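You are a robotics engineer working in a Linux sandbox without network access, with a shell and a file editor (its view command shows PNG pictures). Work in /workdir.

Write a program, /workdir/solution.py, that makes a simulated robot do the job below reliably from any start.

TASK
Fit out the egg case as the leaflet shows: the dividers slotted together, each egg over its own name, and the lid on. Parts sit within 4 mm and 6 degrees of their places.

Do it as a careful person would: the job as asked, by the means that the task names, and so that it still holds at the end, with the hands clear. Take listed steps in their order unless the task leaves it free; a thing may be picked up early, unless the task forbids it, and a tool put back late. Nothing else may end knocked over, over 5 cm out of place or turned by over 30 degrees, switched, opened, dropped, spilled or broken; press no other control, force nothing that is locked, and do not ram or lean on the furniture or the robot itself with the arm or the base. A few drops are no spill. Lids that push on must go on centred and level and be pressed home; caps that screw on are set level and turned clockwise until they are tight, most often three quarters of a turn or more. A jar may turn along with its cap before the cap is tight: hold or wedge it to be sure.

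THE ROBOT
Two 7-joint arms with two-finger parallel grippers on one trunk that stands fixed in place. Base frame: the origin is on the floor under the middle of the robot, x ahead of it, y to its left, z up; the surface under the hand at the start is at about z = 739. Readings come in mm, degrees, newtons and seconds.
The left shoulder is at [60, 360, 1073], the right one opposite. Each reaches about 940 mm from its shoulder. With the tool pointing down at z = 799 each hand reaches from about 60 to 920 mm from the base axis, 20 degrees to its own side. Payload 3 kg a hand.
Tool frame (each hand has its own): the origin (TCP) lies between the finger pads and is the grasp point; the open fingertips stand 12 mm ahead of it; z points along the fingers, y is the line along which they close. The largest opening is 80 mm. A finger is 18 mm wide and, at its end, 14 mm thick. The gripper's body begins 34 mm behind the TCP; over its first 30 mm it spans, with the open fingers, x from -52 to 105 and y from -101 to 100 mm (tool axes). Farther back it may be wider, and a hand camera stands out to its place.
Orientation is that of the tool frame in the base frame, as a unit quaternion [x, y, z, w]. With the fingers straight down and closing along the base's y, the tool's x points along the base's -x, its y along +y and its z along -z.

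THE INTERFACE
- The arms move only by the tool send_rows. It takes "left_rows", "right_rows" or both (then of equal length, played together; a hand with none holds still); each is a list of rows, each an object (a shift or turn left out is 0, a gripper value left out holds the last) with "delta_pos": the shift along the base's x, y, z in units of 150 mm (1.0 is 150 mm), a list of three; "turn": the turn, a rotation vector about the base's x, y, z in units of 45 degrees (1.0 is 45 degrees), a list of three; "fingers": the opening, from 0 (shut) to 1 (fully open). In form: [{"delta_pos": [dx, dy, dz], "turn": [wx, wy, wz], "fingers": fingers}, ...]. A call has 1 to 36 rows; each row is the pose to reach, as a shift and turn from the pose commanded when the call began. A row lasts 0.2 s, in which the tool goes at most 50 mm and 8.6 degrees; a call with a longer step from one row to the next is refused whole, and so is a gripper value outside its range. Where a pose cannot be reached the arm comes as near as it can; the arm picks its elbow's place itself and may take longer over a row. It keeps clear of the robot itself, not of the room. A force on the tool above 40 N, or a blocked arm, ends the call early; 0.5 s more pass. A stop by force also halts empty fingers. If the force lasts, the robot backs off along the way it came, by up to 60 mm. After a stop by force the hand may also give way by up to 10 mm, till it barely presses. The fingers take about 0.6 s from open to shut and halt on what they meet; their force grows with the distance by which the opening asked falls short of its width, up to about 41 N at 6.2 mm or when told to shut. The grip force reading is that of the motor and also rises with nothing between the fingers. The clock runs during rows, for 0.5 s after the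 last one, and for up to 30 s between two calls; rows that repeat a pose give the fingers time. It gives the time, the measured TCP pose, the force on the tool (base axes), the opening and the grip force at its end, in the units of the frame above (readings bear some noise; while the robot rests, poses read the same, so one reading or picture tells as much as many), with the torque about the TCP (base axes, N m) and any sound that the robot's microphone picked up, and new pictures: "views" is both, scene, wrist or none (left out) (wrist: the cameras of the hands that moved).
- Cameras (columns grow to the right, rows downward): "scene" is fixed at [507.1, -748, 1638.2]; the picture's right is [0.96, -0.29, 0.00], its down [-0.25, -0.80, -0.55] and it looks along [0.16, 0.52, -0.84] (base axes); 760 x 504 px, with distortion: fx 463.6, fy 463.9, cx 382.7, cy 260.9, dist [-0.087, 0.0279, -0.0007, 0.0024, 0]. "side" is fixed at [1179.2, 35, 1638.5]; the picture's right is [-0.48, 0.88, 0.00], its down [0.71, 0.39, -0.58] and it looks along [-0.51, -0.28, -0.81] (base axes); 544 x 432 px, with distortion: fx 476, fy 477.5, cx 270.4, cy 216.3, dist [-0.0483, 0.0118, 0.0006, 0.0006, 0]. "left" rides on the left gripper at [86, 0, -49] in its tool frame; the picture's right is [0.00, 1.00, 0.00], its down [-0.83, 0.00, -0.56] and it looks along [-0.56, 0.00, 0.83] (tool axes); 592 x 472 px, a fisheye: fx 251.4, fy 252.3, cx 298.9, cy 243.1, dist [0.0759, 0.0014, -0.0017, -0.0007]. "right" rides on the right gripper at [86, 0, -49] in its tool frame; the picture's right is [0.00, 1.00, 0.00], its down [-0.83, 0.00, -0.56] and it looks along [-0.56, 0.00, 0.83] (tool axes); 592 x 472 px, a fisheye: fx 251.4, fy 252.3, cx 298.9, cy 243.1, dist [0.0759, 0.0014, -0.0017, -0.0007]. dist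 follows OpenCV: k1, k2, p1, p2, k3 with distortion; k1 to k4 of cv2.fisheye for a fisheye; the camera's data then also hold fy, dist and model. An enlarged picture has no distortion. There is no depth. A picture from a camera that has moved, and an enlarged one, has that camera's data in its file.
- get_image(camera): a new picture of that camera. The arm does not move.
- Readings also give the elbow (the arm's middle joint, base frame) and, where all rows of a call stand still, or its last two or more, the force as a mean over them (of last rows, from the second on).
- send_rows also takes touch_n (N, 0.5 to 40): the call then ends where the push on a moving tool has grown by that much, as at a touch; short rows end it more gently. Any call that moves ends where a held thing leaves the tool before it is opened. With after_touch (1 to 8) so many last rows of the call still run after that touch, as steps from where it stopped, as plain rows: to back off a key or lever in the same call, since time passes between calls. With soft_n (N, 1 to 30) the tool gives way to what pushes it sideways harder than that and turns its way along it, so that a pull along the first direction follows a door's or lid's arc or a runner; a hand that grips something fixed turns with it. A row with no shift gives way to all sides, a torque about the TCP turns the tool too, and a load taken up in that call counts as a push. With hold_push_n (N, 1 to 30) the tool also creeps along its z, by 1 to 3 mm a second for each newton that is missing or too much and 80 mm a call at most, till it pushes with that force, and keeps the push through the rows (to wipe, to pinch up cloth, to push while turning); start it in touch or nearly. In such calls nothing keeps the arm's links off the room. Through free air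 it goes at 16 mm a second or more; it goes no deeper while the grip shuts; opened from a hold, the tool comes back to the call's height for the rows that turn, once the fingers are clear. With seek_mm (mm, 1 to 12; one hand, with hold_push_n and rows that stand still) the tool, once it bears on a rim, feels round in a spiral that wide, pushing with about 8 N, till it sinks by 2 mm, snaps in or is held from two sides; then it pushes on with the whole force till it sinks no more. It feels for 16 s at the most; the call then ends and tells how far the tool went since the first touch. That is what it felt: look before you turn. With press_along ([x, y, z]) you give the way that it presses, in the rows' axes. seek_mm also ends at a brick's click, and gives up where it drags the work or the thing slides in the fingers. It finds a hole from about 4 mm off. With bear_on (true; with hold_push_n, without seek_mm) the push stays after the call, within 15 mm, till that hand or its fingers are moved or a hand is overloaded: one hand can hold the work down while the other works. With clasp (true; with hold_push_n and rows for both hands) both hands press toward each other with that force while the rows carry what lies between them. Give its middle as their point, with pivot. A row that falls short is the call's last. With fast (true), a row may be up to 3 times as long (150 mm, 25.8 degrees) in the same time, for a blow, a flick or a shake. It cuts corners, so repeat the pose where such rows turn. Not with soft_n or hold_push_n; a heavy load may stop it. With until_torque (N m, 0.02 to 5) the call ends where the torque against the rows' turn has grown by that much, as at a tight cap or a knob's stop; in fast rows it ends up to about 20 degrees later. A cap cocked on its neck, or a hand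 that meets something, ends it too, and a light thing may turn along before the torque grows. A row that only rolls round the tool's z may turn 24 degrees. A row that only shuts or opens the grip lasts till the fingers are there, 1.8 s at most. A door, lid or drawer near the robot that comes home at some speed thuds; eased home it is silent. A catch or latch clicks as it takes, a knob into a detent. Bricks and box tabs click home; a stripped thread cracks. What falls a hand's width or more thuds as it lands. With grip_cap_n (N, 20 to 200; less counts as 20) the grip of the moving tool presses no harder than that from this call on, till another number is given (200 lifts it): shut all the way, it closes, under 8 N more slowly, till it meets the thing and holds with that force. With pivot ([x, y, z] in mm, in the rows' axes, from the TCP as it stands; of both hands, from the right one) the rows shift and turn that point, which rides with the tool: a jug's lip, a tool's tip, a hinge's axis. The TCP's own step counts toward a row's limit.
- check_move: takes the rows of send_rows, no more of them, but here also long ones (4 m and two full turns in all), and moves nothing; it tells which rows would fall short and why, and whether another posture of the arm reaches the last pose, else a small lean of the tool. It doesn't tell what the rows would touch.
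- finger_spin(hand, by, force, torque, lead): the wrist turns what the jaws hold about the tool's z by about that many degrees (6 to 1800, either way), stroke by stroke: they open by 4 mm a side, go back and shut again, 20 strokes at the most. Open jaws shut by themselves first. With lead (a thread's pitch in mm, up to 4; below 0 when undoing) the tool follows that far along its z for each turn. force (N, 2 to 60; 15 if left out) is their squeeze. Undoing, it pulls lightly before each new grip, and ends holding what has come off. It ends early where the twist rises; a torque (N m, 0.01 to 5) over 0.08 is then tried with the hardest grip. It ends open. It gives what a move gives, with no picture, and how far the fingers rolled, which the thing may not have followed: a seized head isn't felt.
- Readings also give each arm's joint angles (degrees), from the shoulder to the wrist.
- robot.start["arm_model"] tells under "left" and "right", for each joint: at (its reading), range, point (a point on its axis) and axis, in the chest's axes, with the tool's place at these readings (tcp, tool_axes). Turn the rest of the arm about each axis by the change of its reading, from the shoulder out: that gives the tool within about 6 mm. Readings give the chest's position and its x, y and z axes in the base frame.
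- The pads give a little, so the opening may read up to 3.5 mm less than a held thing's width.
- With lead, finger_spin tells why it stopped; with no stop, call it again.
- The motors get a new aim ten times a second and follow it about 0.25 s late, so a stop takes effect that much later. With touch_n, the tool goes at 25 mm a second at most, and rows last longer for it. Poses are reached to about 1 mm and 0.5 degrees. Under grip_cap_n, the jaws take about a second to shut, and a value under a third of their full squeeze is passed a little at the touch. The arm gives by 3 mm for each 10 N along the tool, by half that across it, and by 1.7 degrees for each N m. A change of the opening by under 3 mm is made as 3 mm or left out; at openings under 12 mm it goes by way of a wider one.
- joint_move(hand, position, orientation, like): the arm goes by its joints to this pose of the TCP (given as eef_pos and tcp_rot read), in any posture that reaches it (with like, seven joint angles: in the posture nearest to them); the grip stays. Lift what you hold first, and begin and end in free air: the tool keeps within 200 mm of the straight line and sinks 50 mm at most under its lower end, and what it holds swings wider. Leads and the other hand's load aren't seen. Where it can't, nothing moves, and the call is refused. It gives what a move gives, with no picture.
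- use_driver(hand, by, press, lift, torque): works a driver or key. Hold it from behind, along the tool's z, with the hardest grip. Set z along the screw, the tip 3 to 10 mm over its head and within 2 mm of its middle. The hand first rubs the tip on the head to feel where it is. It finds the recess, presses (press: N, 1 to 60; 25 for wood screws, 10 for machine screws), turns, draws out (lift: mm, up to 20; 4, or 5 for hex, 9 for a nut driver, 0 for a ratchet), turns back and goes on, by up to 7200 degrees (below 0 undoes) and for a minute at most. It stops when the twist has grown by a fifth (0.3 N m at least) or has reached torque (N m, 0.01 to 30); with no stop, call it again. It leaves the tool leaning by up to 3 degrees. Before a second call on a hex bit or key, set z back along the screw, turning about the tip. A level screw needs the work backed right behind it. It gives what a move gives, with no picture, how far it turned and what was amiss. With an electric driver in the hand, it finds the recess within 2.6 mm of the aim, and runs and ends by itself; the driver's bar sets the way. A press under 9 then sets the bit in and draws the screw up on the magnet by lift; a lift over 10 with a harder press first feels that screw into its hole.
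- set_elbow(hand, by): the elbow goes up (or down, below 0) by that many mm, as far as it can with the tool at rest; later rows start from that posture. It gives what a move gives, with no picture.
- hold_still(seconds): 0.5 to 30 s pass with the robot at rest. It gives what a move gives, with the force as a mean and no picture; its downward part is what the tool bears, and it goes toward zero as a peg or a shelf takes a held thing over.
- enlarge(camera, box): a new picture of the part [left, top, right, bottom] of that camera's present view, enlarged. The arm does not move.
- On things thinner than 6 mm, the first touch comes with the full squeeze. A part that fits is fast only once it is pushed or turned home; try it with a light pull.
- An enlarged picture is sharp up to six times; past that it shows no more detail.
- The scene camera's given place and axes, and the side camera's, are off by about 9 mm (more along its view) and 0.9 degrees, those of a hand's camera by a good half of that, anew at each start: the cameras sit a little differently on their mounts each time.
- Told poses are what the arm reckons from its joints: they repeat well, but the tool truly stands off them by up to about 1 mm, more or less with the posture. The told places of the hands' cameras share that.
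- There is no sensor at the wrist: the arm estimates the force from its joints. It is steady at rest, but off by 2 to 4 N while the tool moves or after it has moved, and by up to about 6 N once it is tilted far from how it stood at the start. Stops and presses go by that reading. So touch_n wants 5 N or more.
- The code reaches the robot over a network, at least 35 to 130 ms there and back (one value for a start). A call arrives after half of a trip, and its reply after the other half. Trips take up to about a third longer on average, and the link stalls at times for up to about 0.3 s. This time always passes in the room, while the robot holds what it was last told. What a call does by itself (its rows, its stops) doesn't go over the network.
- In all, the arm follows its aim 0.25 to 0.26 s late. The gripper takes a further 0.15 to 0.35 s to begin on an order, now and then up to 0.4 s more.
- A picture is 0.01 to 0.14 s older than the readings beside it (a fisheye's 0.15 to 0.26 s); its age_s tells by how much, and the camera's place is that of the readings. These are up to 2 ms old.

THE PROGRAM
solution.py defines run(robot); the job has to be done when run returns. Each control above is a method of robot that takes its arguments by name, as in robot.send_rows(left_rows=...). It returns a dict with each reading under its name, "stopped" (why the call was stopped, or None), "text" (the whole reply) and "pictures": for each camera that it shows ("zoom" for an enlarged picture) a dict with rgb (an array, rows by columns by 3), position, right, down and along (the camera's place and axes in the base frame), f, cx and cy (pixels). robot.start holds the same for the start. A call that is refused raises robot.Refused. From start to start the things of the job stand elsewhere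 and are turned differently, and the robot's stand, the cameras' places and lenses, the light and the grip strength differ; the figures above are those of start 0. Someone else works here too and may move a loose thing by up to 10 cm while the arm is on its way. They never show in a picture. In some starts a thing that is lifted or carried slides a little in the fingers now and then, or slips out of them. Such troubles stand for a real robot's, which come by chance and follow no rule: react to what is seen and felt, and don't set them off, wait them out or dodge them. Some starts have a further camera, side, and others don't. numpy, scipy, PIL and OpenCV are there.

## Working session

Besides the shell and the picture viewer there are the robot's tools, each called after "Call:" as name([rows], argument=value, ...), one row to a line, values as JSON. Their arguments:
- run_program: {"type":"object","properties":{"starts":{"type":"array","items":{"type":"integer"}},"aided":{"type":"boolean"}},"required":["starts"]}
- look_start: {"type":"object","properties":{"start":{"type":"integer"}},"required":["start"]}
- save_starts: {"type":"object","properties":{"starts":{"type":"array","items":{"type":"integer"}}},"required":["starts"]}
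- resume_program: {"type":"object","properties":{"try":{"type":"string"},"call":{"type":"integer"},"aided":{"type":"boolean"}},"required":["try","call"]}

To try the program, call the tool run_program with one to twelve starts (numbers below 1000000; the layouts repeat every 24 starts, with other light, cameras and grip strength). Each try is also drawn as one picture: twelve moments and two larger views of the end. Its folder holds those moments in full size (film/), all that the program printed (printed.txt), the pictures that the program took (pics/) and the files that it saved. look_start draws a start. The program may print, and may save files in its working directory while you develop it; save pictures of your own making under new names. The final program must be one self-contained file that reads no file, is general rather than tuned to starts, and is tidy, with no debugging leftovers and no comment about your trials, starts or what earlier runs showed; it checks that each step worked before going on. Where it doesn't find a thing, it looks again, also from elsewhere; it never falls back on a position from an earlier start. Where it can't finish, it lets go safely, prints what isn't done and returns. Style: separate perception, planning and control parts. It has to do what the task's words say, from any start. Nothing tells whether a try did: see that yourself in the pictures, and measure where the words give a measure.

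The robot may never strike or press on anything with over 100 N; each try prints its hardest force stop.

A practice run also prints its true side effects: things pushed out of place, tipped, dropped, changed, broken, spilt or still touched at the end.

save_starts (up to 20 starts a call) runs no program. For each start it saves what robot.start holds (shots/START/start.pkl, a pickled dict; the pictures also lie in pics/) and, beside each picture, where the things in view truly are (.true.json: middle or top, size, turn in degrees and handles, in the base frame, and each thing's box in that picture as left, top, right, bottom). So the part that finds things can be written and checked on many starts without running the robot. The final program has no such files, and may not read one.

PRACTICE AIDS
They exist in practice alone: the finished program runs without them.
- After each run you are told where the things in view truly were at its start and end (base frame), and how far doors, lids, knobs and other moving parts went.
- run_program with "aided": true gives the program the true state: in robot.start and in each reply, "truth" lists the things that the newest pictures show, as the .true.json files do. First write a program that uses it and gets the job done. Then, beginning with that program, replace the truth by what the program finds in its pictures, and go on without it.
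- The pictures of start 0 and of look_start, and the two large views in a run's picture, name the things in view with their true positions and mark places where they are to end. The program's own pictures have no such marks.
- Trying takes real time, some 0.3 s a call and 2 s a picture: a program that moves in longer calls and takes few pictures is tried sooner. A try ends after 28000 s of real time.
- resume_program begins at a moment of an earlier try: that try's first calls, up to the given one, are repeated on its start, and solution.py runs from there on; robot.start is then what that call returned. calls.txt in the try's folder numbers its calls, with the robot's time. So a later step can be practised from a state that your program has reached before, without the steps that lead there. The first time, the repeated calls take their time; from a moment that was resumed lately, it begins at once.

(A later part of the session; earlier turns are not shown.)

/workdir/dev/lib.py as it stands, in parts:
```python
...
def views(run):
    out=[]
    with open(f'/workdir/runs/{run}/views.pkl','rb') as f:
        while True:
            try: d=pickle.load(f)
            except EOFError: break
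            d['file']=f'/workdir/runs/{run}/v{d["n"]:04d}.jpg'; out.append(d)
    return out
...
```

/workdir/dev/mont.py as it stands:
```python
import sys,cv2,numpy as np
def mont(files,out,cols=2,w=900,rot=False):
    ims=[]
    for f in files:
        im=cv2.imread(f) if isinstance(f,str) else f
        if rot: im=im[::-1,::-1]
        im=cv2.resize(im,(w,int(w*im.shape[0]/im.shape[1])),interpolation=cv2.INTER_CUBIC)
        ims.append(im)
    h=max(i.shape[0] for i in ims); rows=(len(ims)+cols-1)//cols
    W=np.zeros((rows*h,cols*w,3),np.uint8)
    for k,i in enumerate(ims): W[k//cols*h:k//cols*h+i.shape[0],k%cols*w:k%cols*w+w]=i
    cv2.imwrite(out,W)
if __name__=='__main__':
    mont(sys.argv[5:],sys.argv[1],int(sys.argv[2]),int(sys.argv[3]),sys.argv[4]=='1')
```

```bash
cd /workdir && cat src/75_handling.py src/90_job.py; cat dev/debug.py build.sh
```

```text
# =============================================================================
# Control: taking, carrying and fitting things
# =============================================================================

OVER_RIM = 60.0  # how far above its seat a part is lined up


class Handler:
    def __init__(self, pilot, scout, bench):
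        self.pilot, self.scout, self.bench = pilot, scout, bench

    def take(self, move):
        """Grip a thing, after a last look at it from just above."""
        arm, thing, grasp = self.pilot.use(move.side), move.thing, move.grasp
        planned = thing.pose @ grasp.tool
        self.pilot.travel(arm, shifted(planned, 40 * way_in(planned)), grasp.width + APPROACH_GAP)
        seen, tool = self.scout.measure(arm, thing), thing.pose @ grasp.tool
        if not seen or length(step_between(planned, tool)[1]) > 15:
            raise Setback(f"the {thing.name} was not as it had been")
        arm.move(shifted(tool, 26 * way_in(tool)))
        if arm.creep(tool) > 2.5:
            raise Setback(f"the hand met something on its way to the {thing.name}")
        dbg('grasp err', *step_between(tool, arm.pose))
        self.grip(arm, thing, grasp)
        return arm

    def grip(self, arm, thing, grasp):
        arm.set_fingers(0.0)
        if not -4 < arm.opening - grasp.width < 2 or arm.opening < 0.4:
            raise Setback(f"the fingers did not get hold of the {thing.name}")
        arm.load, arm.load_width, arm.hold = thing, arm.opening, inverse(arm.pose) @ thing.pose
        arm.hold[1, 3] = inverse(grasp.tool)[1, 3]  # the pads centre it

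    def pick_up(self, move):
        arm = self.take(move)
        move.thing.home, move.thing.astray = None, False
        arm.move(shifted(arm.aim, 15 * Z), row_shift=12)
        return arm

    def let_go(self, arm, gap=APPROACH_GAP - 2):
        """Open the fingers a little and draw them off upward."""
        if arm.load:
            self.bench.update(arm.load, arm.pose @ arm.hold)
        arm.load = None
        arm.set_fingers(arm.opening + PAD_GIVE + gap)
        arm.move(shifted(arm.aim, 45 * way_in(arm.pose)), row_shift=12)

    def slide_case(self, move):
        arm = self.take(move)
        arm.move(levelled(move.goal, self.bench.case.pose[2, 3]) @ inverse(arm.hold), row_shift=8)
        self.let_go(arm)
        if not self.scout.measure(arm, self.bench.case):
            raise Setback("the case is not where it was let go")

    def set_down(self, arm, spot):
        """Stand the load on the table, feeling for it in case the load has slid."""
        thing, tool = arm.load, spot @ inverse(arm.hold)
        self.pilot.travel(arm, shifted(tool, 20 * Z))
        arm.creep(shifted(tool, -2 * Z))
        self.let_go(arm)
        if not self.scout.measure(arm, thing):
            thing.astray = True
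            raise Setback(f"the {thing.name} does not stand where it was set down")

    def aim(self, arm, seat, height):
        return shifted(self.bench.case.pose @ seat @ inverse(arm.hold), height * Z)

    def height(self, arm, seat):
        return arm.pose[2, 3] - self.aim(arm, seat, 0)[2, 3]

    def line_up(self, arm, seat, height):
        """Bring the load straight over its seat, by eye."""
        load, case = arm.load, self.bench.case
        for _ in range(4):
            target = self.aim(arm, seat, height)
            if arm.is_at(target, 25.0):
                arm.move(target)
            else:
                self.pilot.travel(arm, target)
            if not self.scout.watch_load(arm) or arm.opening < arm.load_width - 0.8:
                raise Setback(f"the {load.name} has shifted in the fingers")
            if load is not self.bench.lid and not self.scout.measure(arm, case):
                self.scout.find_again(arm, case)
            elif arm.is_at(self.aim(arm, seat, height), 4.0):
                dbg('miss', *step_between(self.aim(arm, seat, height), arm.pose))
                return
        raise Setback(f"the {load.name} could not be lined up")

    def fit(self, move):
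        part, case = move.thing, self.bench.case
        seat = levelled(move.goal, part.seats[0][2, 3])
        if part.is_egg:
            arm = self.lay_egg(move, seat)
        elif part.is_divider:
            arm = self.slot_in(move, seat)
        else:
            arm = self.put_lid_on(move, seat)
        part.pose, part.home = case.pose @ seat, case
        if not self.scout.check(arm, part):
            part.home, part.astray = None, True
            raise Setback(f"the {part.name} does not sit at its place")

    def lay_egg(self, move, seat):
        """Take an egg as far down into its cell as the fingers can go, and let it go there."""
        arm = self.pick_up(move)
        for _ in range(2):
            self.line_up(arm, seat, OVER_RIM)
            fall = 1.2 + hand_overlap(self.aim(arm, seat, 0), arm.opening + PAD_GIVE + RELEASE_GAP,
                                      self.bench.others(*self.bench.eggs), 0.8)
            dbg('fall', fall)
            if fall > move.goal[2, 3] - seat[2, 3] + 8:
                break
            arm.move(self.aim(arm, seat, OVER_RIM - 3))
            if arm.creep(self.aim(arm, seat, max(fall, 0))) < 2.5:
                dbg('release err', *step_between(self.aim(arm, seat, fall), arm.pose))
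                if arm.stopped:  # fingers that bear on a divider would drag it as they open
                    arm.move(shifted(arm.aim, 1.5 * Z))
                if arm.opening < arm.load_width - 0.8:
                    break
                self.let_go(arm, RELEASE_GAP)
                return arm
        raise Setback(f"the {move.thing.name} would not go in as it is held")

    def slot_in(self, move, seat):
        arm = self.pick_up(move)
        for _ in range(3):
            self.line_up(arm, seat, OVER_RIM)
            if move.thing.shape is LONG_DIVIDER:
                self.dip_in(arm, seat)
            else:
                arm.move(self.aim(arm, seat, OVER_RIM - 5))
            if self.sink(arm, seat, 3.5):
                arm.press(12)
                self.let_go(arm)
                return arm
            arm.move(self.aim(arm, seat, OVER_RIM), row_shift=8)
        raise Setback(f"the {move.thing.name} would not go in")

    def dip_in(self, arm, seat):
        """Get the long divider past the rim, where it fits too closely to go straight in.

        One end dips in first and keeps to its wall, nudging the case along, while
        the other end comes down.
        """
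        case, edge = self.bench.case, frame((-CASE_IN[0], 0, CASE_RIM))

        def station(push, depth, tilt):
            level = shifted(seat, (CASE_RIM - CASE_FLOOR - depth) * Z)
            return case.pose @ edge @ frame(-push * X, -tilt * Y) @ inverse(edge) @ level

        stations = [station(-3, -6, 5), station(-3, 7, 5), station(1.5, 7, 5), station(3.5, 7, 0)]
        arm.move(*(each @ inverse(arm.hold) for each in stations), row_shift=3, row_turn=1)
        self.bench.update(case, case.pose @ frame(-3 * X))

    def put_lid_on(self, move, seat):
        """The lid hides the case from the hand that holds it, so that hand looks first."""
        arm, case = self.pilot.use(move.side), self.bench.case
        self.pilot.travel(arm, shifted(case.pose @ seat @ move.grasp.tool, 50 * Z), FULL_OPENING)
        if not self.scout.measure(arm, case):
            raise Setback("the case was not as it had been")
        self.pick_up(move)
        for _ in range(2):
            self.line_up(arm, seat, 24)
            arm.move(self.aim(arm, seat, 20))
            if self.sink(arm, seat, 2.2):
                arm.press(26)
                dbg('pressed', self.height(arm, seat), SPY.last['stopped'])
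                self.let_go(arm)
                return arm
            arm.move(self.aim(arm, seat, 24), row_shift=8)
        raise Setback("the lid would not go on")

    def sink(self, arm, seat, tolerance):
        """Lower the load onto its seat, wiggling it wherever it catches."""
        caught_at, reach = np.inf, 0.0
        while reach < 2.5:
            touched = arm.feel(self.aim(arm, seat, -6), speed=12)
            height = self.height(arm, seat)
            dbg('sunk', touched, round(height, 2), *step_between(self.aim(arm, seat, height), arm.pose))
            if height < tolerance:
                return touched
            caught_at, reach = height, 1.3 if height < caught_at - 4 else reach + 0.7
            if reach < 2.5:
                dbg('WIGGLE')
                arm.wiggle(reach, np.degrees(0.6 * reach / arm.load.shape.radius))
        return False

# =============================================================================
# The job
# =============================================================================

STEPS_PER_PART = 10


class Job:
    def __init__(self, robot):
        self.bench = Bench()
        self.arms = {side: Arm(robot, side) for side in SIDES}
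        self.planner = Planner(self.bench, {side: arm.reach for side, arm in self.arms.items()})
        self.pilot = Pilot(self.arms, self.bench)
        self.scout = Scout(self.pilot, self.bench)
        self.handler = Handler(self.pilot, self.scout, self.bench)

    def waiting(self):
        return [part for part in self.bench.parts if part.home is not self.bench.case]

    def advance(self, part):
        """Do the next thing that brings a part nearer to its place."""
        move = self.planner.next_move(self.waiting())
        if not move:
            raise Setback(f"no hand can bring the {part.name} to its place")
        dbg('== move', move.thing.name, move.side, move.fits, p6(move.grasp.tool @ DOWN), p6(move.goal))
        if move.fits:
            self.handler.fit(move)
        elif move.thing is self.bench.case:
            self.handler.slide_case(move)
        else:
            self.handler.set_down(self.handler.pick_up(move), move.goal)

    def clear_hands(self):
        """Set down what is held and take both hands aside."""
        for arm in self.arms.values():
            if arm.load and arm.load is not self.bench.case:
                arm.load.pose = arm.pose @ arm.hold
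                grasp = Grasp(inverse(arm.hold), arm.opening, 0.0)
                spot = self.planner.resting_place(arm.load, arm.side, grasp)
                if spot is None:
                    raise Setback(f"there is no room to set the {arm.load.name} down")
                self.handler.set_down(arm, spot)
            elif arm.pose[2, 3] < self.bench.table + 100:
                self.handler.let_go(arm)
            self.pilot.park(arm)

    def complete(self, part):
        """Get a part to its place, taking stock again after each setback."""
        in_order = True
        for _ in range(STEPS_PER_PART):
            try:
                if not in_order:
                    self.clear_hands()
                    self.scout.review()
                    in_order = True
                self.advance(part)
            except Setback as setback:
                print(f"Setback: {setback}.")
                dbg('SETBACK', setback)
                dbg(abort(self, setback))
                in_order = False
            if part.home is self.bench.case:
                return
        raise Setback(f"the {part.name} could not be fitted")

    def run(self):
        try:
            self.scout.survey()
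            for part in self.bench.parts:
                self.complete(part)
        except Setback as setback:
            print(f"Giving up: {setback}.")
        for _ in range(3):
            with contextlib.suppress(Setback):
                self.clear_hands()
                break
        undone = ", ".join(part.name for part in self.waiting())
        print(f"Not at their places: {undone}." if undone else "The egg case is fitted out.")


def run(robot):
    Job(robot).run()

# ---- development wrapper (never part of the final file) ----
import pickle as _pk, time as _time
np.set_printoptions(precision=2, suppress=True, linewidth=200)
_N0 = 0; _LOG = open('log.txt', 'w'); _T0 = _time.time()
def dbg(*a): print(*a, file=_LOG, flush=True)
def p6(T): return np.r_[T[:3, 3], turn_of(T)]
class _Spy:
    def __init__(s, robot):
        s.r = robot; s.start = robot.start; s.Refused = robot.Refused; s.n = _N0; s.last = robot.start; s.truth = robot.start.get('truth')
        global SPY; SPY = s
    def __getattr__(s, name):
        f = getattr(s.r, name)
        def call(**kw):
            r = f(**kw); s.n += 1
            if r.get('truth'): s.truth = r['truth']
            if name in ('get_image', 'enlarge'):
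                p = dict(list(r['pictures'].values())[0]); rgb = p.pop('rgb')
                cv2.imwrite(f'v{s.n:04d}.jpg', rgb[..., ::-1], [cv2.IMWRITE_JPEG_QUALITY, 97, cv2.IMWRITE_JPEG_SAMPLING_FACTOR, cv2.IMWRITE_JPEG_SAMPLING_FACTOR_444])
                with open('views.pkl', 'ab') as o:
                    _pk.dump(dict(n=s.n, pic=p, cam=kw['camera'], box=kw.get('box'), truth=r.get('truth'), state=_state(), last={k: v for k, v in s.last.items() if k not in ('pictures', 'truth', 'text', 'arm_model')}), o)
                dbg(f'#{s.n}', name, kw)
            elif 'clock' in r:
                s.last = r
                for h in ('left', 'right'):
                    if h + '_rows' in kw or kw.get('hand') == h:
                        extra = [l for l in r['text'].split('\n') if 'sound' in l or 'heard' in l or 'short' in l]
                        dbg(f'#{s.n}', r['clock'], h[0], len(kw.get(h + '_rows', ())), {k: v for k, v in kw.items() if 'rows' not in k} or '', r[h + '_eef_pos'], 'F', r[h + '_ft_force'], 'w', r[h + '_width'], 'q', [int(v) for v in r[h + '_joint angles']], (r['stopped'] or '')[:130], *extra)
            return r
        return call
def _state():
    j = JOB
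    return dict(mount={h: a.mount for h, a in j.arms.items()}, hold={h: (a.load.name, a.hold) for h, a in j.arms.items() if a.load}, table=j.bench.table, outline=j.bench.outline, dots=j.scout.dots,
                things={t.name: (t.pose, t.home and t.home.name, t.tint) for t in j.bench.things})
_init = Job.__init__
def _spy_init(self, robot):
    global JOB; JOB = self
    _init(self, robot)
Job.__init__ = _spy_init
_advance = Job.advance
def _spy_advance(self, *a):
    with open('steps.pkl', 'ab') as o: _pk.dump((SPY.n, _state()), o)
    dbg('== step at call', SPY.n)
    return _advance(self, *a)
Job.advance = _spy_advance
def _restore(j, st):
    b = j.bench; b.table, b.outline, j.scout.dots = st['table'], st['outline'], st['dots']
    by = {t.name: t for t in b.things}
    for n, (pose, home, tint) in st['things'].items(): by[n].pose, by[n].home, by[n].tint = pose, by.get(home), tint
    for h, a in j.arms.items():
        a.mount = st['mount'][h]
        if h in st['hold']: a.load, a.hold = by[st['hold'][h][0]], st['hold'][h][1]
        a.look()
_run = run
def run(robot):
    try: _run(_Spy(robot))
    except _Abort: print('aborted')
class _Abort(Exception): pass
def abort(job, setback):
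    if any(t.astray for t in job.bench.things):
        for a in job.arms.values(): a.look()
        raise _Abort
#!/bin/bash
# build.sh [extra files appended]
cd /workdir; (for f in src/*.py; do cat $f; echo; done | sed -e :a -e '/^\n*$/{$d;N;ba' -e '}'; cat "$@" </dev/null) > solution.py; python3 -c "import ast;ast.parse(open('solution.py').read())"; wc -l solution.py
```

```bash
cd /workdir && cat dev/lib.py dev/lg.sh dev/resume.sh dev/score.py | head -150; cut -c1-170 runs/016_start12/log.txt | grep -v '   off' | head -70
```

```text
import glob,pickle,sys
for _f in sorted(glob.glob('/workdir/src/[0-8]*.py')): exec(compile(open(_f).read(),_f,'exec'))
np.set_printoptions(precision=2,suppress=True,linewidth=200)
from mont import mont
def load(f): return pickle.load(open(f,'rb'))
def p6(T): return np.r_[T[:3,3],turn_of(T)]
def draw(view,items,screens=(),im=None):
    if im is None: im=np.ascontiguousarray(view.image[...,::-1].astype(np.uint8))
    for shape,pose in items:
        e=shape.edges(apply(inverse(pose),view.pose[:3,3])); P=apply(pose,e[:,:3])
        if not isinstance(shape,HandShape): P=P[view.sees(P,screens)]
        for u in view.project(P): cv2.circle(im,tuple(int(round(v*16)) for v in u),16,(0,255,0),-1,cv2.LINE_AA,4)
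    return im
TOLD={'left':(85.65,.5,-48.4),'right':(84.7,1,-47.7)}
def told_mount(h):
    M=frame(TOLD[h]); M[:3,:3]=CAMERA_AXES; return M
def hview(d,mount=None,h=None):
    h=h or d['cam']; M=told_mount(h); tool=told_camera_pose(d['pic'])@inverse(M)
    w=d['last'][h+'_width']
    return View(d['pic'],tool@(M if mount is None else mount),tool,[(hand_shape(round(w)).in_view,tool)])
def views(run):
    out=[]
    with open(f'/workdir/runs/{run}/views.pkl','rb') as f:
        while True:
            try: d=pickle.load(f)
            except EOFError: break
            d['file']=f'/workdir/runs/{run}/v{d["n"]:04d}.jpg'; out.append(d)
    return out
def nominal():
    M=frame((86,0,-49)); M[:3,:3]=CAMERA_AXES; return M
def mkview(d,mount=None):
    p=dict(d['pic']); p['rgb']=cv2.imread(d['file'])[...,::-1]; h=d['cam']
    tool=frame(d['last'][h+'_eef_pos']); tool[:3,:3]=told_camera_pose(p)[:3,:3]@CAMERA_AXES.T
    if mount is None: mount=d['state']['mount'][h] if d.get('state') else nominal()
    return View(p,tool@mount,tool,[(hand_shape(round(d['last'][h+'_width'])).in_view,tool)])
def tpose(t): return frame((*t['centre'][:2],t['foot_top_z'][0]),t['yaw']*Z)
#!/bin/bash
# lg.sh run : log without routine calls
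grep -v -E "^#[0-9]+ (enlarge|get_image)" /workdir/runs/$1/log.txt | sed -E 's/ q \[[^]]*\]//; s/stopped in row ([0-9]+) \([a-z]+ hand\): the force on the tool/STOP\1/; s/ +/ /g' | cut -c1-${2:-150}
#!/bin/bash
# resume.sh run call [extra files]
cd /workdir; run=$1; n=$2; shift 2
python3 - $run $n > /tmp/resume.py <<'P'
import sys,pickle
run,n=sys.argv[1],int(sys.argv[2]); st=None
def each(f):
    with open(f,'rb') as o:
        while True:
            try: yield pickle.load(o)
            except EOFError: return
for k,s in each(f'runs/{run}/steps.pkl'):
    if k==n: st=s
if st is None: st=[d['state'] for d in each(f'runs/{run}/views.pkl') if d['n']>n][0]
print(f"Scout.survey = lambda self: _restore(JOB, _pk.loads({pickle.dumps(st)!r}))")
print(f"_N0 = {n}")
P
./build.sh dev/debug.py /tmp/resume.py "$@"
# aided runs: worst true errors at the last picture, and what the log tells
from lib import *
import sys,re
for run in sys.argv[1:]:
    run=run.split('/')[-1]; vs=views(run); log=open(f'../runs/{run}/log.txt').read(); msg=''
    T=vs[-1]['truth']
    if T:
        c=[t for t in T if t['name']=='egg case']; errs=[]
        for t in T if c else ():
            p=apply(inverse(tpose(c[0])),t['centre']); p[2]=t['foot_top_z'][0]-c[0]['foot_top_z'][0]; yaw=t['yaw']-c[0]['yaw']; n=t['name']
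            if 'boxed' in n: n=n.split()[1]; s=CELLS[list(EGG_SIZES).index(n)]; yaw=wrapped(yaw)
            elif n=='long divider': s=8*Z; yaw=wrapped(2*yaw)/2
            elif n=='short divider': s=np.array((np.clip(np.rint(p[0]/52),-1,1)*52,0,8)); yaw=wrapped(2*yaw-180)/2
            elif 'lid' in n: s=49*Z; yaw=wrapped(yaw)
            else: continue
            errs.append((length(p-s),np.hypot(yaw,t['tilt']),n))
        if errs:
            a=max(errs); b=max(errs,key=lambda e:e[1])
            msg=f"{'OK ' if len(errs)==13 and a[0]<4 and b[1]<6 else 'BAD'} {a[0]:.1f}mm({a[2][:6]}) {b[1]:.0f}deg({b[2][:6]})"
    slides=[]
    for m in re.finditer(r'hold ([a-z ]+) \[([^]]*)\] ([0-9.]+) \[([^]]*)\] ([0-9.]+)',log):
        if float(m[5])>float(m[3])+.05: v=np.array(m[4].split(),float); slides.append(f'{m[1][:4]}({v[0]:.0f},{v[2]:.0f},{v[4]:.0f})')
    print(run,msg,'wiggles',log.count('WIGGLE'),'slides',*slides,'|','; '.join(re.findall(r'SETBACK the (.*)',log)))
#1 2.8 r 11  [660.1, -250.7, 1012.9] F [0.2, 0.0, 0.5] w 80.0 q [16, 13, -6, 109, 1, 56, 9] 
#2 5.4 l 10  [660.4, 249.7, 1013.0] F [-1.4, 1.0, 0.1] w 80.0 q [0, 14, 11, 109, -3, 56, 12] 
#3 get_image {'camera': 'left'}
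#4 get_image {'camera': 'right'}
#5 10.3 r 10  [620.0, -560.5, 973.0] F [0.7, -0.7, -0.4] w 80.0 q [-3, 14, -16, 115, 5, 50, -23] 
#6 14.1 l 16  [784.1, 234.3, 920.7] F [0.3, 1.3, 0.0] w 80.0 q [-5, 44, 21, 77, -16, 61, -74] 
#7 enlarge {'camera': 'left', 'box': [205, 143, 435, 384]}
#8 17.1 l 12  [799.3, 119.5, 920.8] F [-0.1, 1.2, 1.2] w 80.0 q [11, 53, 11, 58, -9, 68, -11] 
#9 enlarge {'camera': 'left', 'box': [96, 62, 507, 287]}
#10 20.1 l 12  [691.0, 88.3, 920.5] F [0.5, 1.0, -0.5] w 80.0 q [21, 33, 2, 93, -1, 53, 51] 
#11 enlarge {'camera': 'left', 'box': [149, 146, 419, 379]}
#12 23.5 l 14  [620.2, 560.6, 972.8] F [0.9, 0.3, 0.9] w 80.0 q [-12, 14, -7, 115, 2, 51, -21] 
#13 24.5 l 1  [620.2, 560.1, 972.8] F [0.6, 0.6, 0.1] w 64.1 q [-12, 14, -7, 115, 2, 50, -21] 
#14 enlarge {'camera': 'left', 'box': [121, 280, 476, 398]}
mount left [ 5.42 -5.55 -8.84 -0.05 -0.24 -0.54] [ 787.11  136.52  746.76   -0.     -0.   -112.17] 0.7569774720771364
#15 30.0 r 18  [749.3, 4.6, 911.9] F [0.8, -1.3, -0.4] w 80.0 q [21, 55, 10, 57, -8, 67, -77] 
#16 enlarge {'camera': 'right', 'box': [122, 156, 365, 388]}
#17 32.9 r 11  [699.9, 85.3, 912.0] F [1.0, -1.1, 0.6] w 80.0 q [33, 54, 2, 58, -1, 67, -14] 
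#18 enlarge {'camera': 'right', 'box': [128, 136, 363, 384]}
#19 35.9 r 12  [661.5, 133.3, 911.4] F [-0.2, -0.8, 0.1] w 80.0 q [43, 54, -6, 59, 5, 67, 47] 
#20 enlarge {'camera': 'right', 'box': [190, 214, 466, 374]}
#21 40.3 r 19  [619.9, -560.2, 973.1] F [0.1, 0.0, 0.0] w 80.0 q [5, 15, -26, 115, 8, 51, -25] 
#22 41.3 r 1  [620.1, -560.1, 973.2] F [0.2, 0.0, -0.2] w 64.1 q [5, 15, -26, 115, 8, 51, -25] 
#23 enlarge {'camera': 'right', 'box': [121, 280, 476, 398]}
mount right [ 5.71 -4.96  8.19  0.62 -0.    1.17] [ 771.97  125.33  750.77   -0.     -0.   -112.38] 0.3973521579477168
#24 44.5 l 7  [600.3, 399.4, 1012.9] F [0.3, 1.6, -0.1] w 80.0 q [-4, 2, 0, 124, 0, 52, -23] 
#25 46.5 r 7  [600.3, -399.9, 1013.1] F [-0.6, 0.1, -0.3] w 80.0 q [14, 2, -18, 124, 1, 53, -25] 
#26 get_image {'camera': 'left'}
#27 get_image {'camera': 'right'}
#28 51.0 r 7  [620.3, -560.0, 973.3] F [0.2, -0.5, -0.2] w 80.0 q [3, 15, -24, 114, 8, 51, -25] 
#29 54.2 l 13  [786.6, 233.8, 917.8] F [-0.9, 1.7, 0.1] w 80.0 q [1, 43, 11, 77, -9, 60, -77] 
#30 enlarge {'camera': 'left', 'box': [210, 146, 435, 381]}
#31 57.2 l 12  [798.6, 120.2, 918.5] F [0.5, 1.7, -0.2] w 80.0 q [16, 52, 2, 60, -2, 66, -13] 
#32 enlarge {'camera': 'left', 'box': [113, 76, 502, 287]}
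#33 60.3 l 12  [694.6, 87.6, 919.0] F [0.5, 1.1, 0.8] w 80.0 q [28, 34, -6, 92, 4, 53, 47] 
#34 enlarge {'camera': 'left', 'box': [160, 149, 420, 375]}
#35 63.7 l 14  [619.9, 559.5, 973.3] F [0.3, 0.9, -0.8] w 80.0 q [-4, 14, -15, 115, 4, 51, -22] 
#36 64.8 l 1  [619.9, 559.4, 973.3] F [0.2, 1.0, -0.8] w 64.1 q [-4, 14, -15, 115, 4, 51, -22] 
#37 enlarge {'camera': 'left', 'box': [151, 274, 471, 389]}
mount left [-0.74  0.55  0.53  0.16  0.15 -0.06] [ 787.46  136.42  746.04   -0.     -0.   -112.06] 0.7462155254365741
#38 70.4 r 18  [749.2, 4.8, 910.5] F [-0.1, -1.1, 0.5] w 80.0 q [25, 54, 3, 58, -3, 67, -80] 
#39 enlarge {'camera': 'right', 'box': [122, 156, 365, 389]}
#40 73.5 r 12  [700.4, 85.4, 911.0] F [0.4, -0.5, -0.6] w 80.0 q [37, 54, -4, 58, 3, 67, -15] 
#41 enlarge {'camera': 'right', 'box': [129, 136, 365, 383]}
#42 76.3 r 11  [662.2, 132.5, 911.4] F [0.6, -0.2, 0.1] w 80.0 q [46, 54, -12, 59, 10, 67, 45] 
#43 enlarge {'camera': 'right', 'box': [191, 212, 467, 372]}
#44 80.7 r 19  [619.8, -560.3, 972.8] F [0.2, -0.5, 0.4] w 80.0 q [10, 16, -31, 114, 11, 51, -27] 
#45 81.8 r 1  [620.0, -560.1, 972.8] F [0.2, -0.6, 0.3] w 64.1 q [10, 16, -31, 114, 11, 51, -27] 
#46 enlarge {'camera': 'right', 'box': [121, 280, 476, 398]}
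mount right [ 6.11 -4.53  8.71  0.36  0.01  2.4 ] [ 771.48  124.58  750.29   -0.     -0.   -113.86] 0.4244440841140976
#47 86.1 l 12  [679.8, 169.5, 1012.6] F [-1.4, 2.0, -0.7] w 80.0 q [20, 20, -3, 100, 1, 59, 41] 
#48 89.1 r 12  [680.0, -169.4, 1012.9] F [0.5, 0.1, 0.1] w 80.0 q [36, 21, -22, 99, 9, 60, 36] 
#49 get_image {'camera': 'left'}
#50 get_image {'camera': 'right'}
#51 94.7 r 12  [620.6, -560.8, 973.2] F [-0.5, 0.4, -0.2] w 80.0 q [12, 17, -34, 114, 11, 51, -27] 
#52 99.0 l 19  [782.5, 237.5, 922.0] F [-1.3, 0.1, 0.9] w 80.0 q [0, 42, 12, 78, -9, 60, -77] 
#53 enlarge {'camera': 'left', 'box': [210, 145, 435, 380]}
#54 101.9 l 11  [799.2, 122.3, 921.9] F [-1.0, 2.2, 0.2] w 80.0 q [16, 53, 3, 59, -2, 68, -13] 
#55 enlarge {'camera': 'left', 'box': [109, 70, 504, 283]}
#56 104.9 l 12  [690.4, 90.5, 921.8] F [0.2, 1.0, 0.3] w 80.0 q [30, 33, -8, 94, 5, 53, 47] 
#57 enlarge {'camera': 'left', 'box': [159, 148, 419, 375]}
#58 108.3 l 14  [619.5, 560.0, 973.3] F [0.1, 0.1, -0.2] w 80.0 q [-3, 14, -17, 115, 5, 51, -23] 
#59 109.3 l 1  [619.5, 559.8, 973.4] F [0.0, 0.1, -0.2] w 64.1 q [-3, 14, -17, 115, 5, 51, -23] 
#60 enlarge {'camera': 'left', 'box': [148, 274, 471, 390]}
mount left [ 0.62 -0.57 -0.46 -0.17 -0.1  -0.1 ] [ 787.43  136.64  746.56   -0.     -0.   -112.  ] 0.7531086388714591
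#61 114.7 r 18  [749.7, 4.9, 911.9] F [1.4, -0.5, 0.0] w 80.0 q [28, 55, 0, 56, 0, 68, -81] 
#62 enlarge {'camera': 'right', 'box': [122, 157, 365, 390]}
#63 117.5 r 11  [700.0, 85.7, 911.3] F [0.3, -0.3, 1.1] w 80.0 q [40, 55, -10, 57, 9, 67, -18] 
#64 enlarge {'camera': 'right', 'box': [128, 136, 364, 384]}
#65 120.6 r 12  [662.3, 132.7, 911.2] F [-0.3, 0.0, 0.5] w 80.0 q [49, 55, -18, 58, 16, 68, 43] 
```

```bash
cd /workdir && python3 dev/mont.py pics/a.png 2 700 0 runs/016_start12/v0014.jpg runs/016_start12/v0023.jpg runs/016_start12/v0037.jpg runs/016_start12/v0046.jpg runs/016_start12/v0003.jpg runs/016_start12/v0004.jpg; grep -h "^mount" runs/01[3-6]_*/log.txt | cut -c1-140 | sort | head -70; cd dev; python3 -c "
from lib import *
v=views('016_start12')
print([ (t['name'],t['centre'],t['foot_top_z'],t['yaw']) for t in v[2]['truth'] if 'case' in t['name']])"
```

```text
mount left [ 0.46  0.24 -2.46 -0.   -0.37  0.26] [727.67  32.26 730.15   0.     0.   -80.81] 0.8441430322239849
mount left [ 0.62 -0.57 -0.46 -0.17 -0.1  -0.1 ] [ 787.43  136.64  746.56   -0.     -0.   -112.  ] 0.7531086388714591
mount left [ 2.7   1.65 -4.93  0.44  0.61 -0.52] [728.73   7.04 737.33   0.     0.   -49.98] 0.8485120420035398
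mount left [ 3.09 -4.02  6.32  0.06  0.04  0.18] [755.46 132.18 741.54   0.     0.   -70.25] 0.8362061577165125
mount left [ 3.64 -1.45 -5.67 -0.36 -0.35 -0.08] [731.85 150.07 749.8    0.     0.   -81.71] 0.8153177668075348
mount left [ 3.67 -1.46 -5.7  -0.33 -0.28 -0.29] [731.9  150.58 749.85   0.     0.   -81.45] 0.8127136862300763
mount left [ 4.56 -2.34 -1.61 -0.16  0.32  0.67] [778.49  53.89 749.49   0.     0.   -79.01] 0.8613570879546131
mount left [ 5.    2.16 -7.29  0.31  0.03 -0.02] [726.18 123.4  731.65  -0.    -0.   -93.97] 0.8716971947438727
mount left [ 5.01  2.17 -7.31  0.29  0.06  0.17] [726.09 123.29 731.67  -0.    -0.   -94.2 ] 0.878052442438125
mount left [ 5.42 -5.55 -8.84 -0.05 -0.24 -0.54] [ 787.11  136.52  746.76   -0.     -0.   -112.17] 0.7569774720771364
mount left [ 6.71  3.8  -5.92  0.07 -0.47 -0.07] [ 797.69 -167.92  731.95   -0.     -0.   -118.77] 0.8743307241293501
mount left [ 6.91  3.76 -6.03 -0.1  -0.41 -0.15] [ 797.94 -167.11  731.98   -0.     -0.   -118.81] 0.8947176568347408
mount left [ 7.09  1.42 -6.07 -0.44  0.05 -0.5 ] [ 777.98   -8.87  749.78   -0.     -0.   -116.38] 0.8877174414831625
mount left [ 8.49 -0.04 -9.3   0.48  0.01  0.23] [ 790.75   88.07  731.     -0.     -0.   -100.95] 0.8534380170199507
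mount left [-0.74  0.55  0.53  0.16  0.15 -0.06] [ 787.46  136.42  746.04   -0.     -0.   -112.06] 0.7462155254365741
mount left [-3.26  2.88 -1.77  0.38  0.34  0.27] [ 820.3  -146.92  749.74    0.      0.    -85.64] 0.830715441758347
mount left [-3.32  6.65  7.77  0.28 -0.2  -0.45] [783.04 -57.28 735.78   0.     0.   -77.68] 0.8817829638348537
mount left [-3.62  3.11 -1.58  0.44  0.29  0.63] [ 820.19 -147.66  749.73    0.      0.    -85.95] 0.8014447193548192
mount left [-3.79 -2.47 -4.17  0.38  0.45 -0.11] [808.52  86.78 746.04   0.     0.   -74.92] 0.8036083772752901
mount left [-4.1  -1.62 -2.64 -0.23  0.1   0.34] [797.06 123.49 733.33  -0.    -0.   -99.07] 0.8281697000242318
mount left [-4.46 -0.64 10.15 -0.29 -0.21  0.06] [713.66 116.76 739.84  -0.    -0.   -92.99] 0.7871630909885112
mount left [-7.    2.97  6.35  0.27  0.12  0.25] [749.54 -52.28 744.4    0.     0.   -71.35] 0.8128054649102389
mount right [ 0.16  4.8   2.26 -0.27  0.95 -0.36] [ 796.85 -167.22  732.17   -0.     -0.   -118.95] 0.766674780332475
mount right [ 0.38 -0.99 -1.93 -0.09  0.39  0.45] [713.62 118.71 739.74  -0.    -0.   -92.72] 0.8221152280863049
mount right [ 0.97  6.01 13.42 -0.42 -0.27 -0.52] [ 779.58  141.9   747.28   -0.     -0.   -111.65] 0.4649048817213504
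mount right [ 1.49 -2.93 -0.8  -0.19 -0.04  0.19] [777.93  55.08 749.44   0.     0.   -78.83] 0.8691936560698665
mount right [ 2.52 -0.73  0.61 -0.31 -0.04  0.12] [726.21 123.83 731.76  -0.    -0.   -94.09] 0.8427894606585998
mount right [ 2.65 -0.81  0.55 -0.43  0.2  -0.01] [725.55 124.42 731.3   -0.    -0.   -93.96] 0.7867555378990707
mount right [ 3.1   0.17 -5.97 -0.03  0.35  0.24] [728.46  32.84 730.3    0.     0.   -80.85] 0.7854149710864576
mount right [ 4.08 -4.34 -0.41 -0.06  0.22 -0.35] [ 790.49   88.35  730.65   -0.     -0.   -100.58] 0.8366164852910033
mount right [ 4.28  4.48 -4.37  0.29 -0.32 -0.46] [732.41 149.51 749.27   0.     0.   -81.31] 0.8647209222949087
mount right [ 4.47  4.52 -4.43  0.33 -0.33 -0.39] [732.49 149.25 749.06   0.     0.   -81.35] 0.875434789307343
mount right [ 5.52 -3.34 -5.68 -0.51 -0.28 -0.15] [ 819.61 -147.04  748.75    0.      0.    -85.66] 0.8500052836888156
mount right [ 5.71 -4.96  8.19  0.62 -0.    1.17] [ 771.97  125.33  750.77   -0.     -0.   -112.38] 0.3973521579477168
mount right [ 5.72 -3.34 -5.75 -0.5  -0.27 -0.09] [ 819.61 -147.33  748.84    0.      0.    -85.68] 0.85288106712318
mount right [ 5.98  5.01 -5.56 -0.17 -0.31 -0.37] [755.89 132.15 740.99   0.     0.   -70.19] 0.8572309180301213
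mount right [ 6.11 -4.53  8.71  0.36  0.01  2.4 ] [ 771.48  124.58  750.29   -0.     -0.   -113.86] 0.4244440841140976
mount right [ 6.39  0.13  1.37  0.06  0.06 -0.03] [809.11  87.71 745.93   0.     0.   -74.45] 0.8308023423343653
mount right [-0.1   4.83  2.31 -0.25  0.92 -0.06] [ 797.1  -167.25  731.8    -0.     -0.   -119.28] 0.7510577767086102
mount right [-0.42  0.19 -7.55  0.32  0.39 -0.26] [728.68   7.53 736.77   0.     0.   -49.83] 0.7929657523837602
mount right [-2.28  0.01 -0.83 -0.52  0.12  0.29] [781.99 -56.27 735.35   0.     0.   -77.79] 0.7983599845745976
mount right [-2.43 -0.69 -2.23  0.15  0.23 -0.21] [ 777.61   -8.    749.32   -0.     -0.   -116.54] 0.8205439093749008
mount right [-4.77 -1.29  3.54 -0.14  0.03 -0.21] [797.67 123.29 733.68  -0.    -0.   -99.12] 0.8593560541262929
mount right [-5.42  0.11  1.48 -0.42 -0.66  0.18] [749.32 -51.55 744.32   0.     0.   -71.47] 0.8534824853761307
[('egg case', [786.0, 136.0, 773.0], [745.0, 801.0], -112.0), ('egg case leaflet', [1068.0, 187.0, 877.0], [745.0, 1010.0], -74.0)]
```

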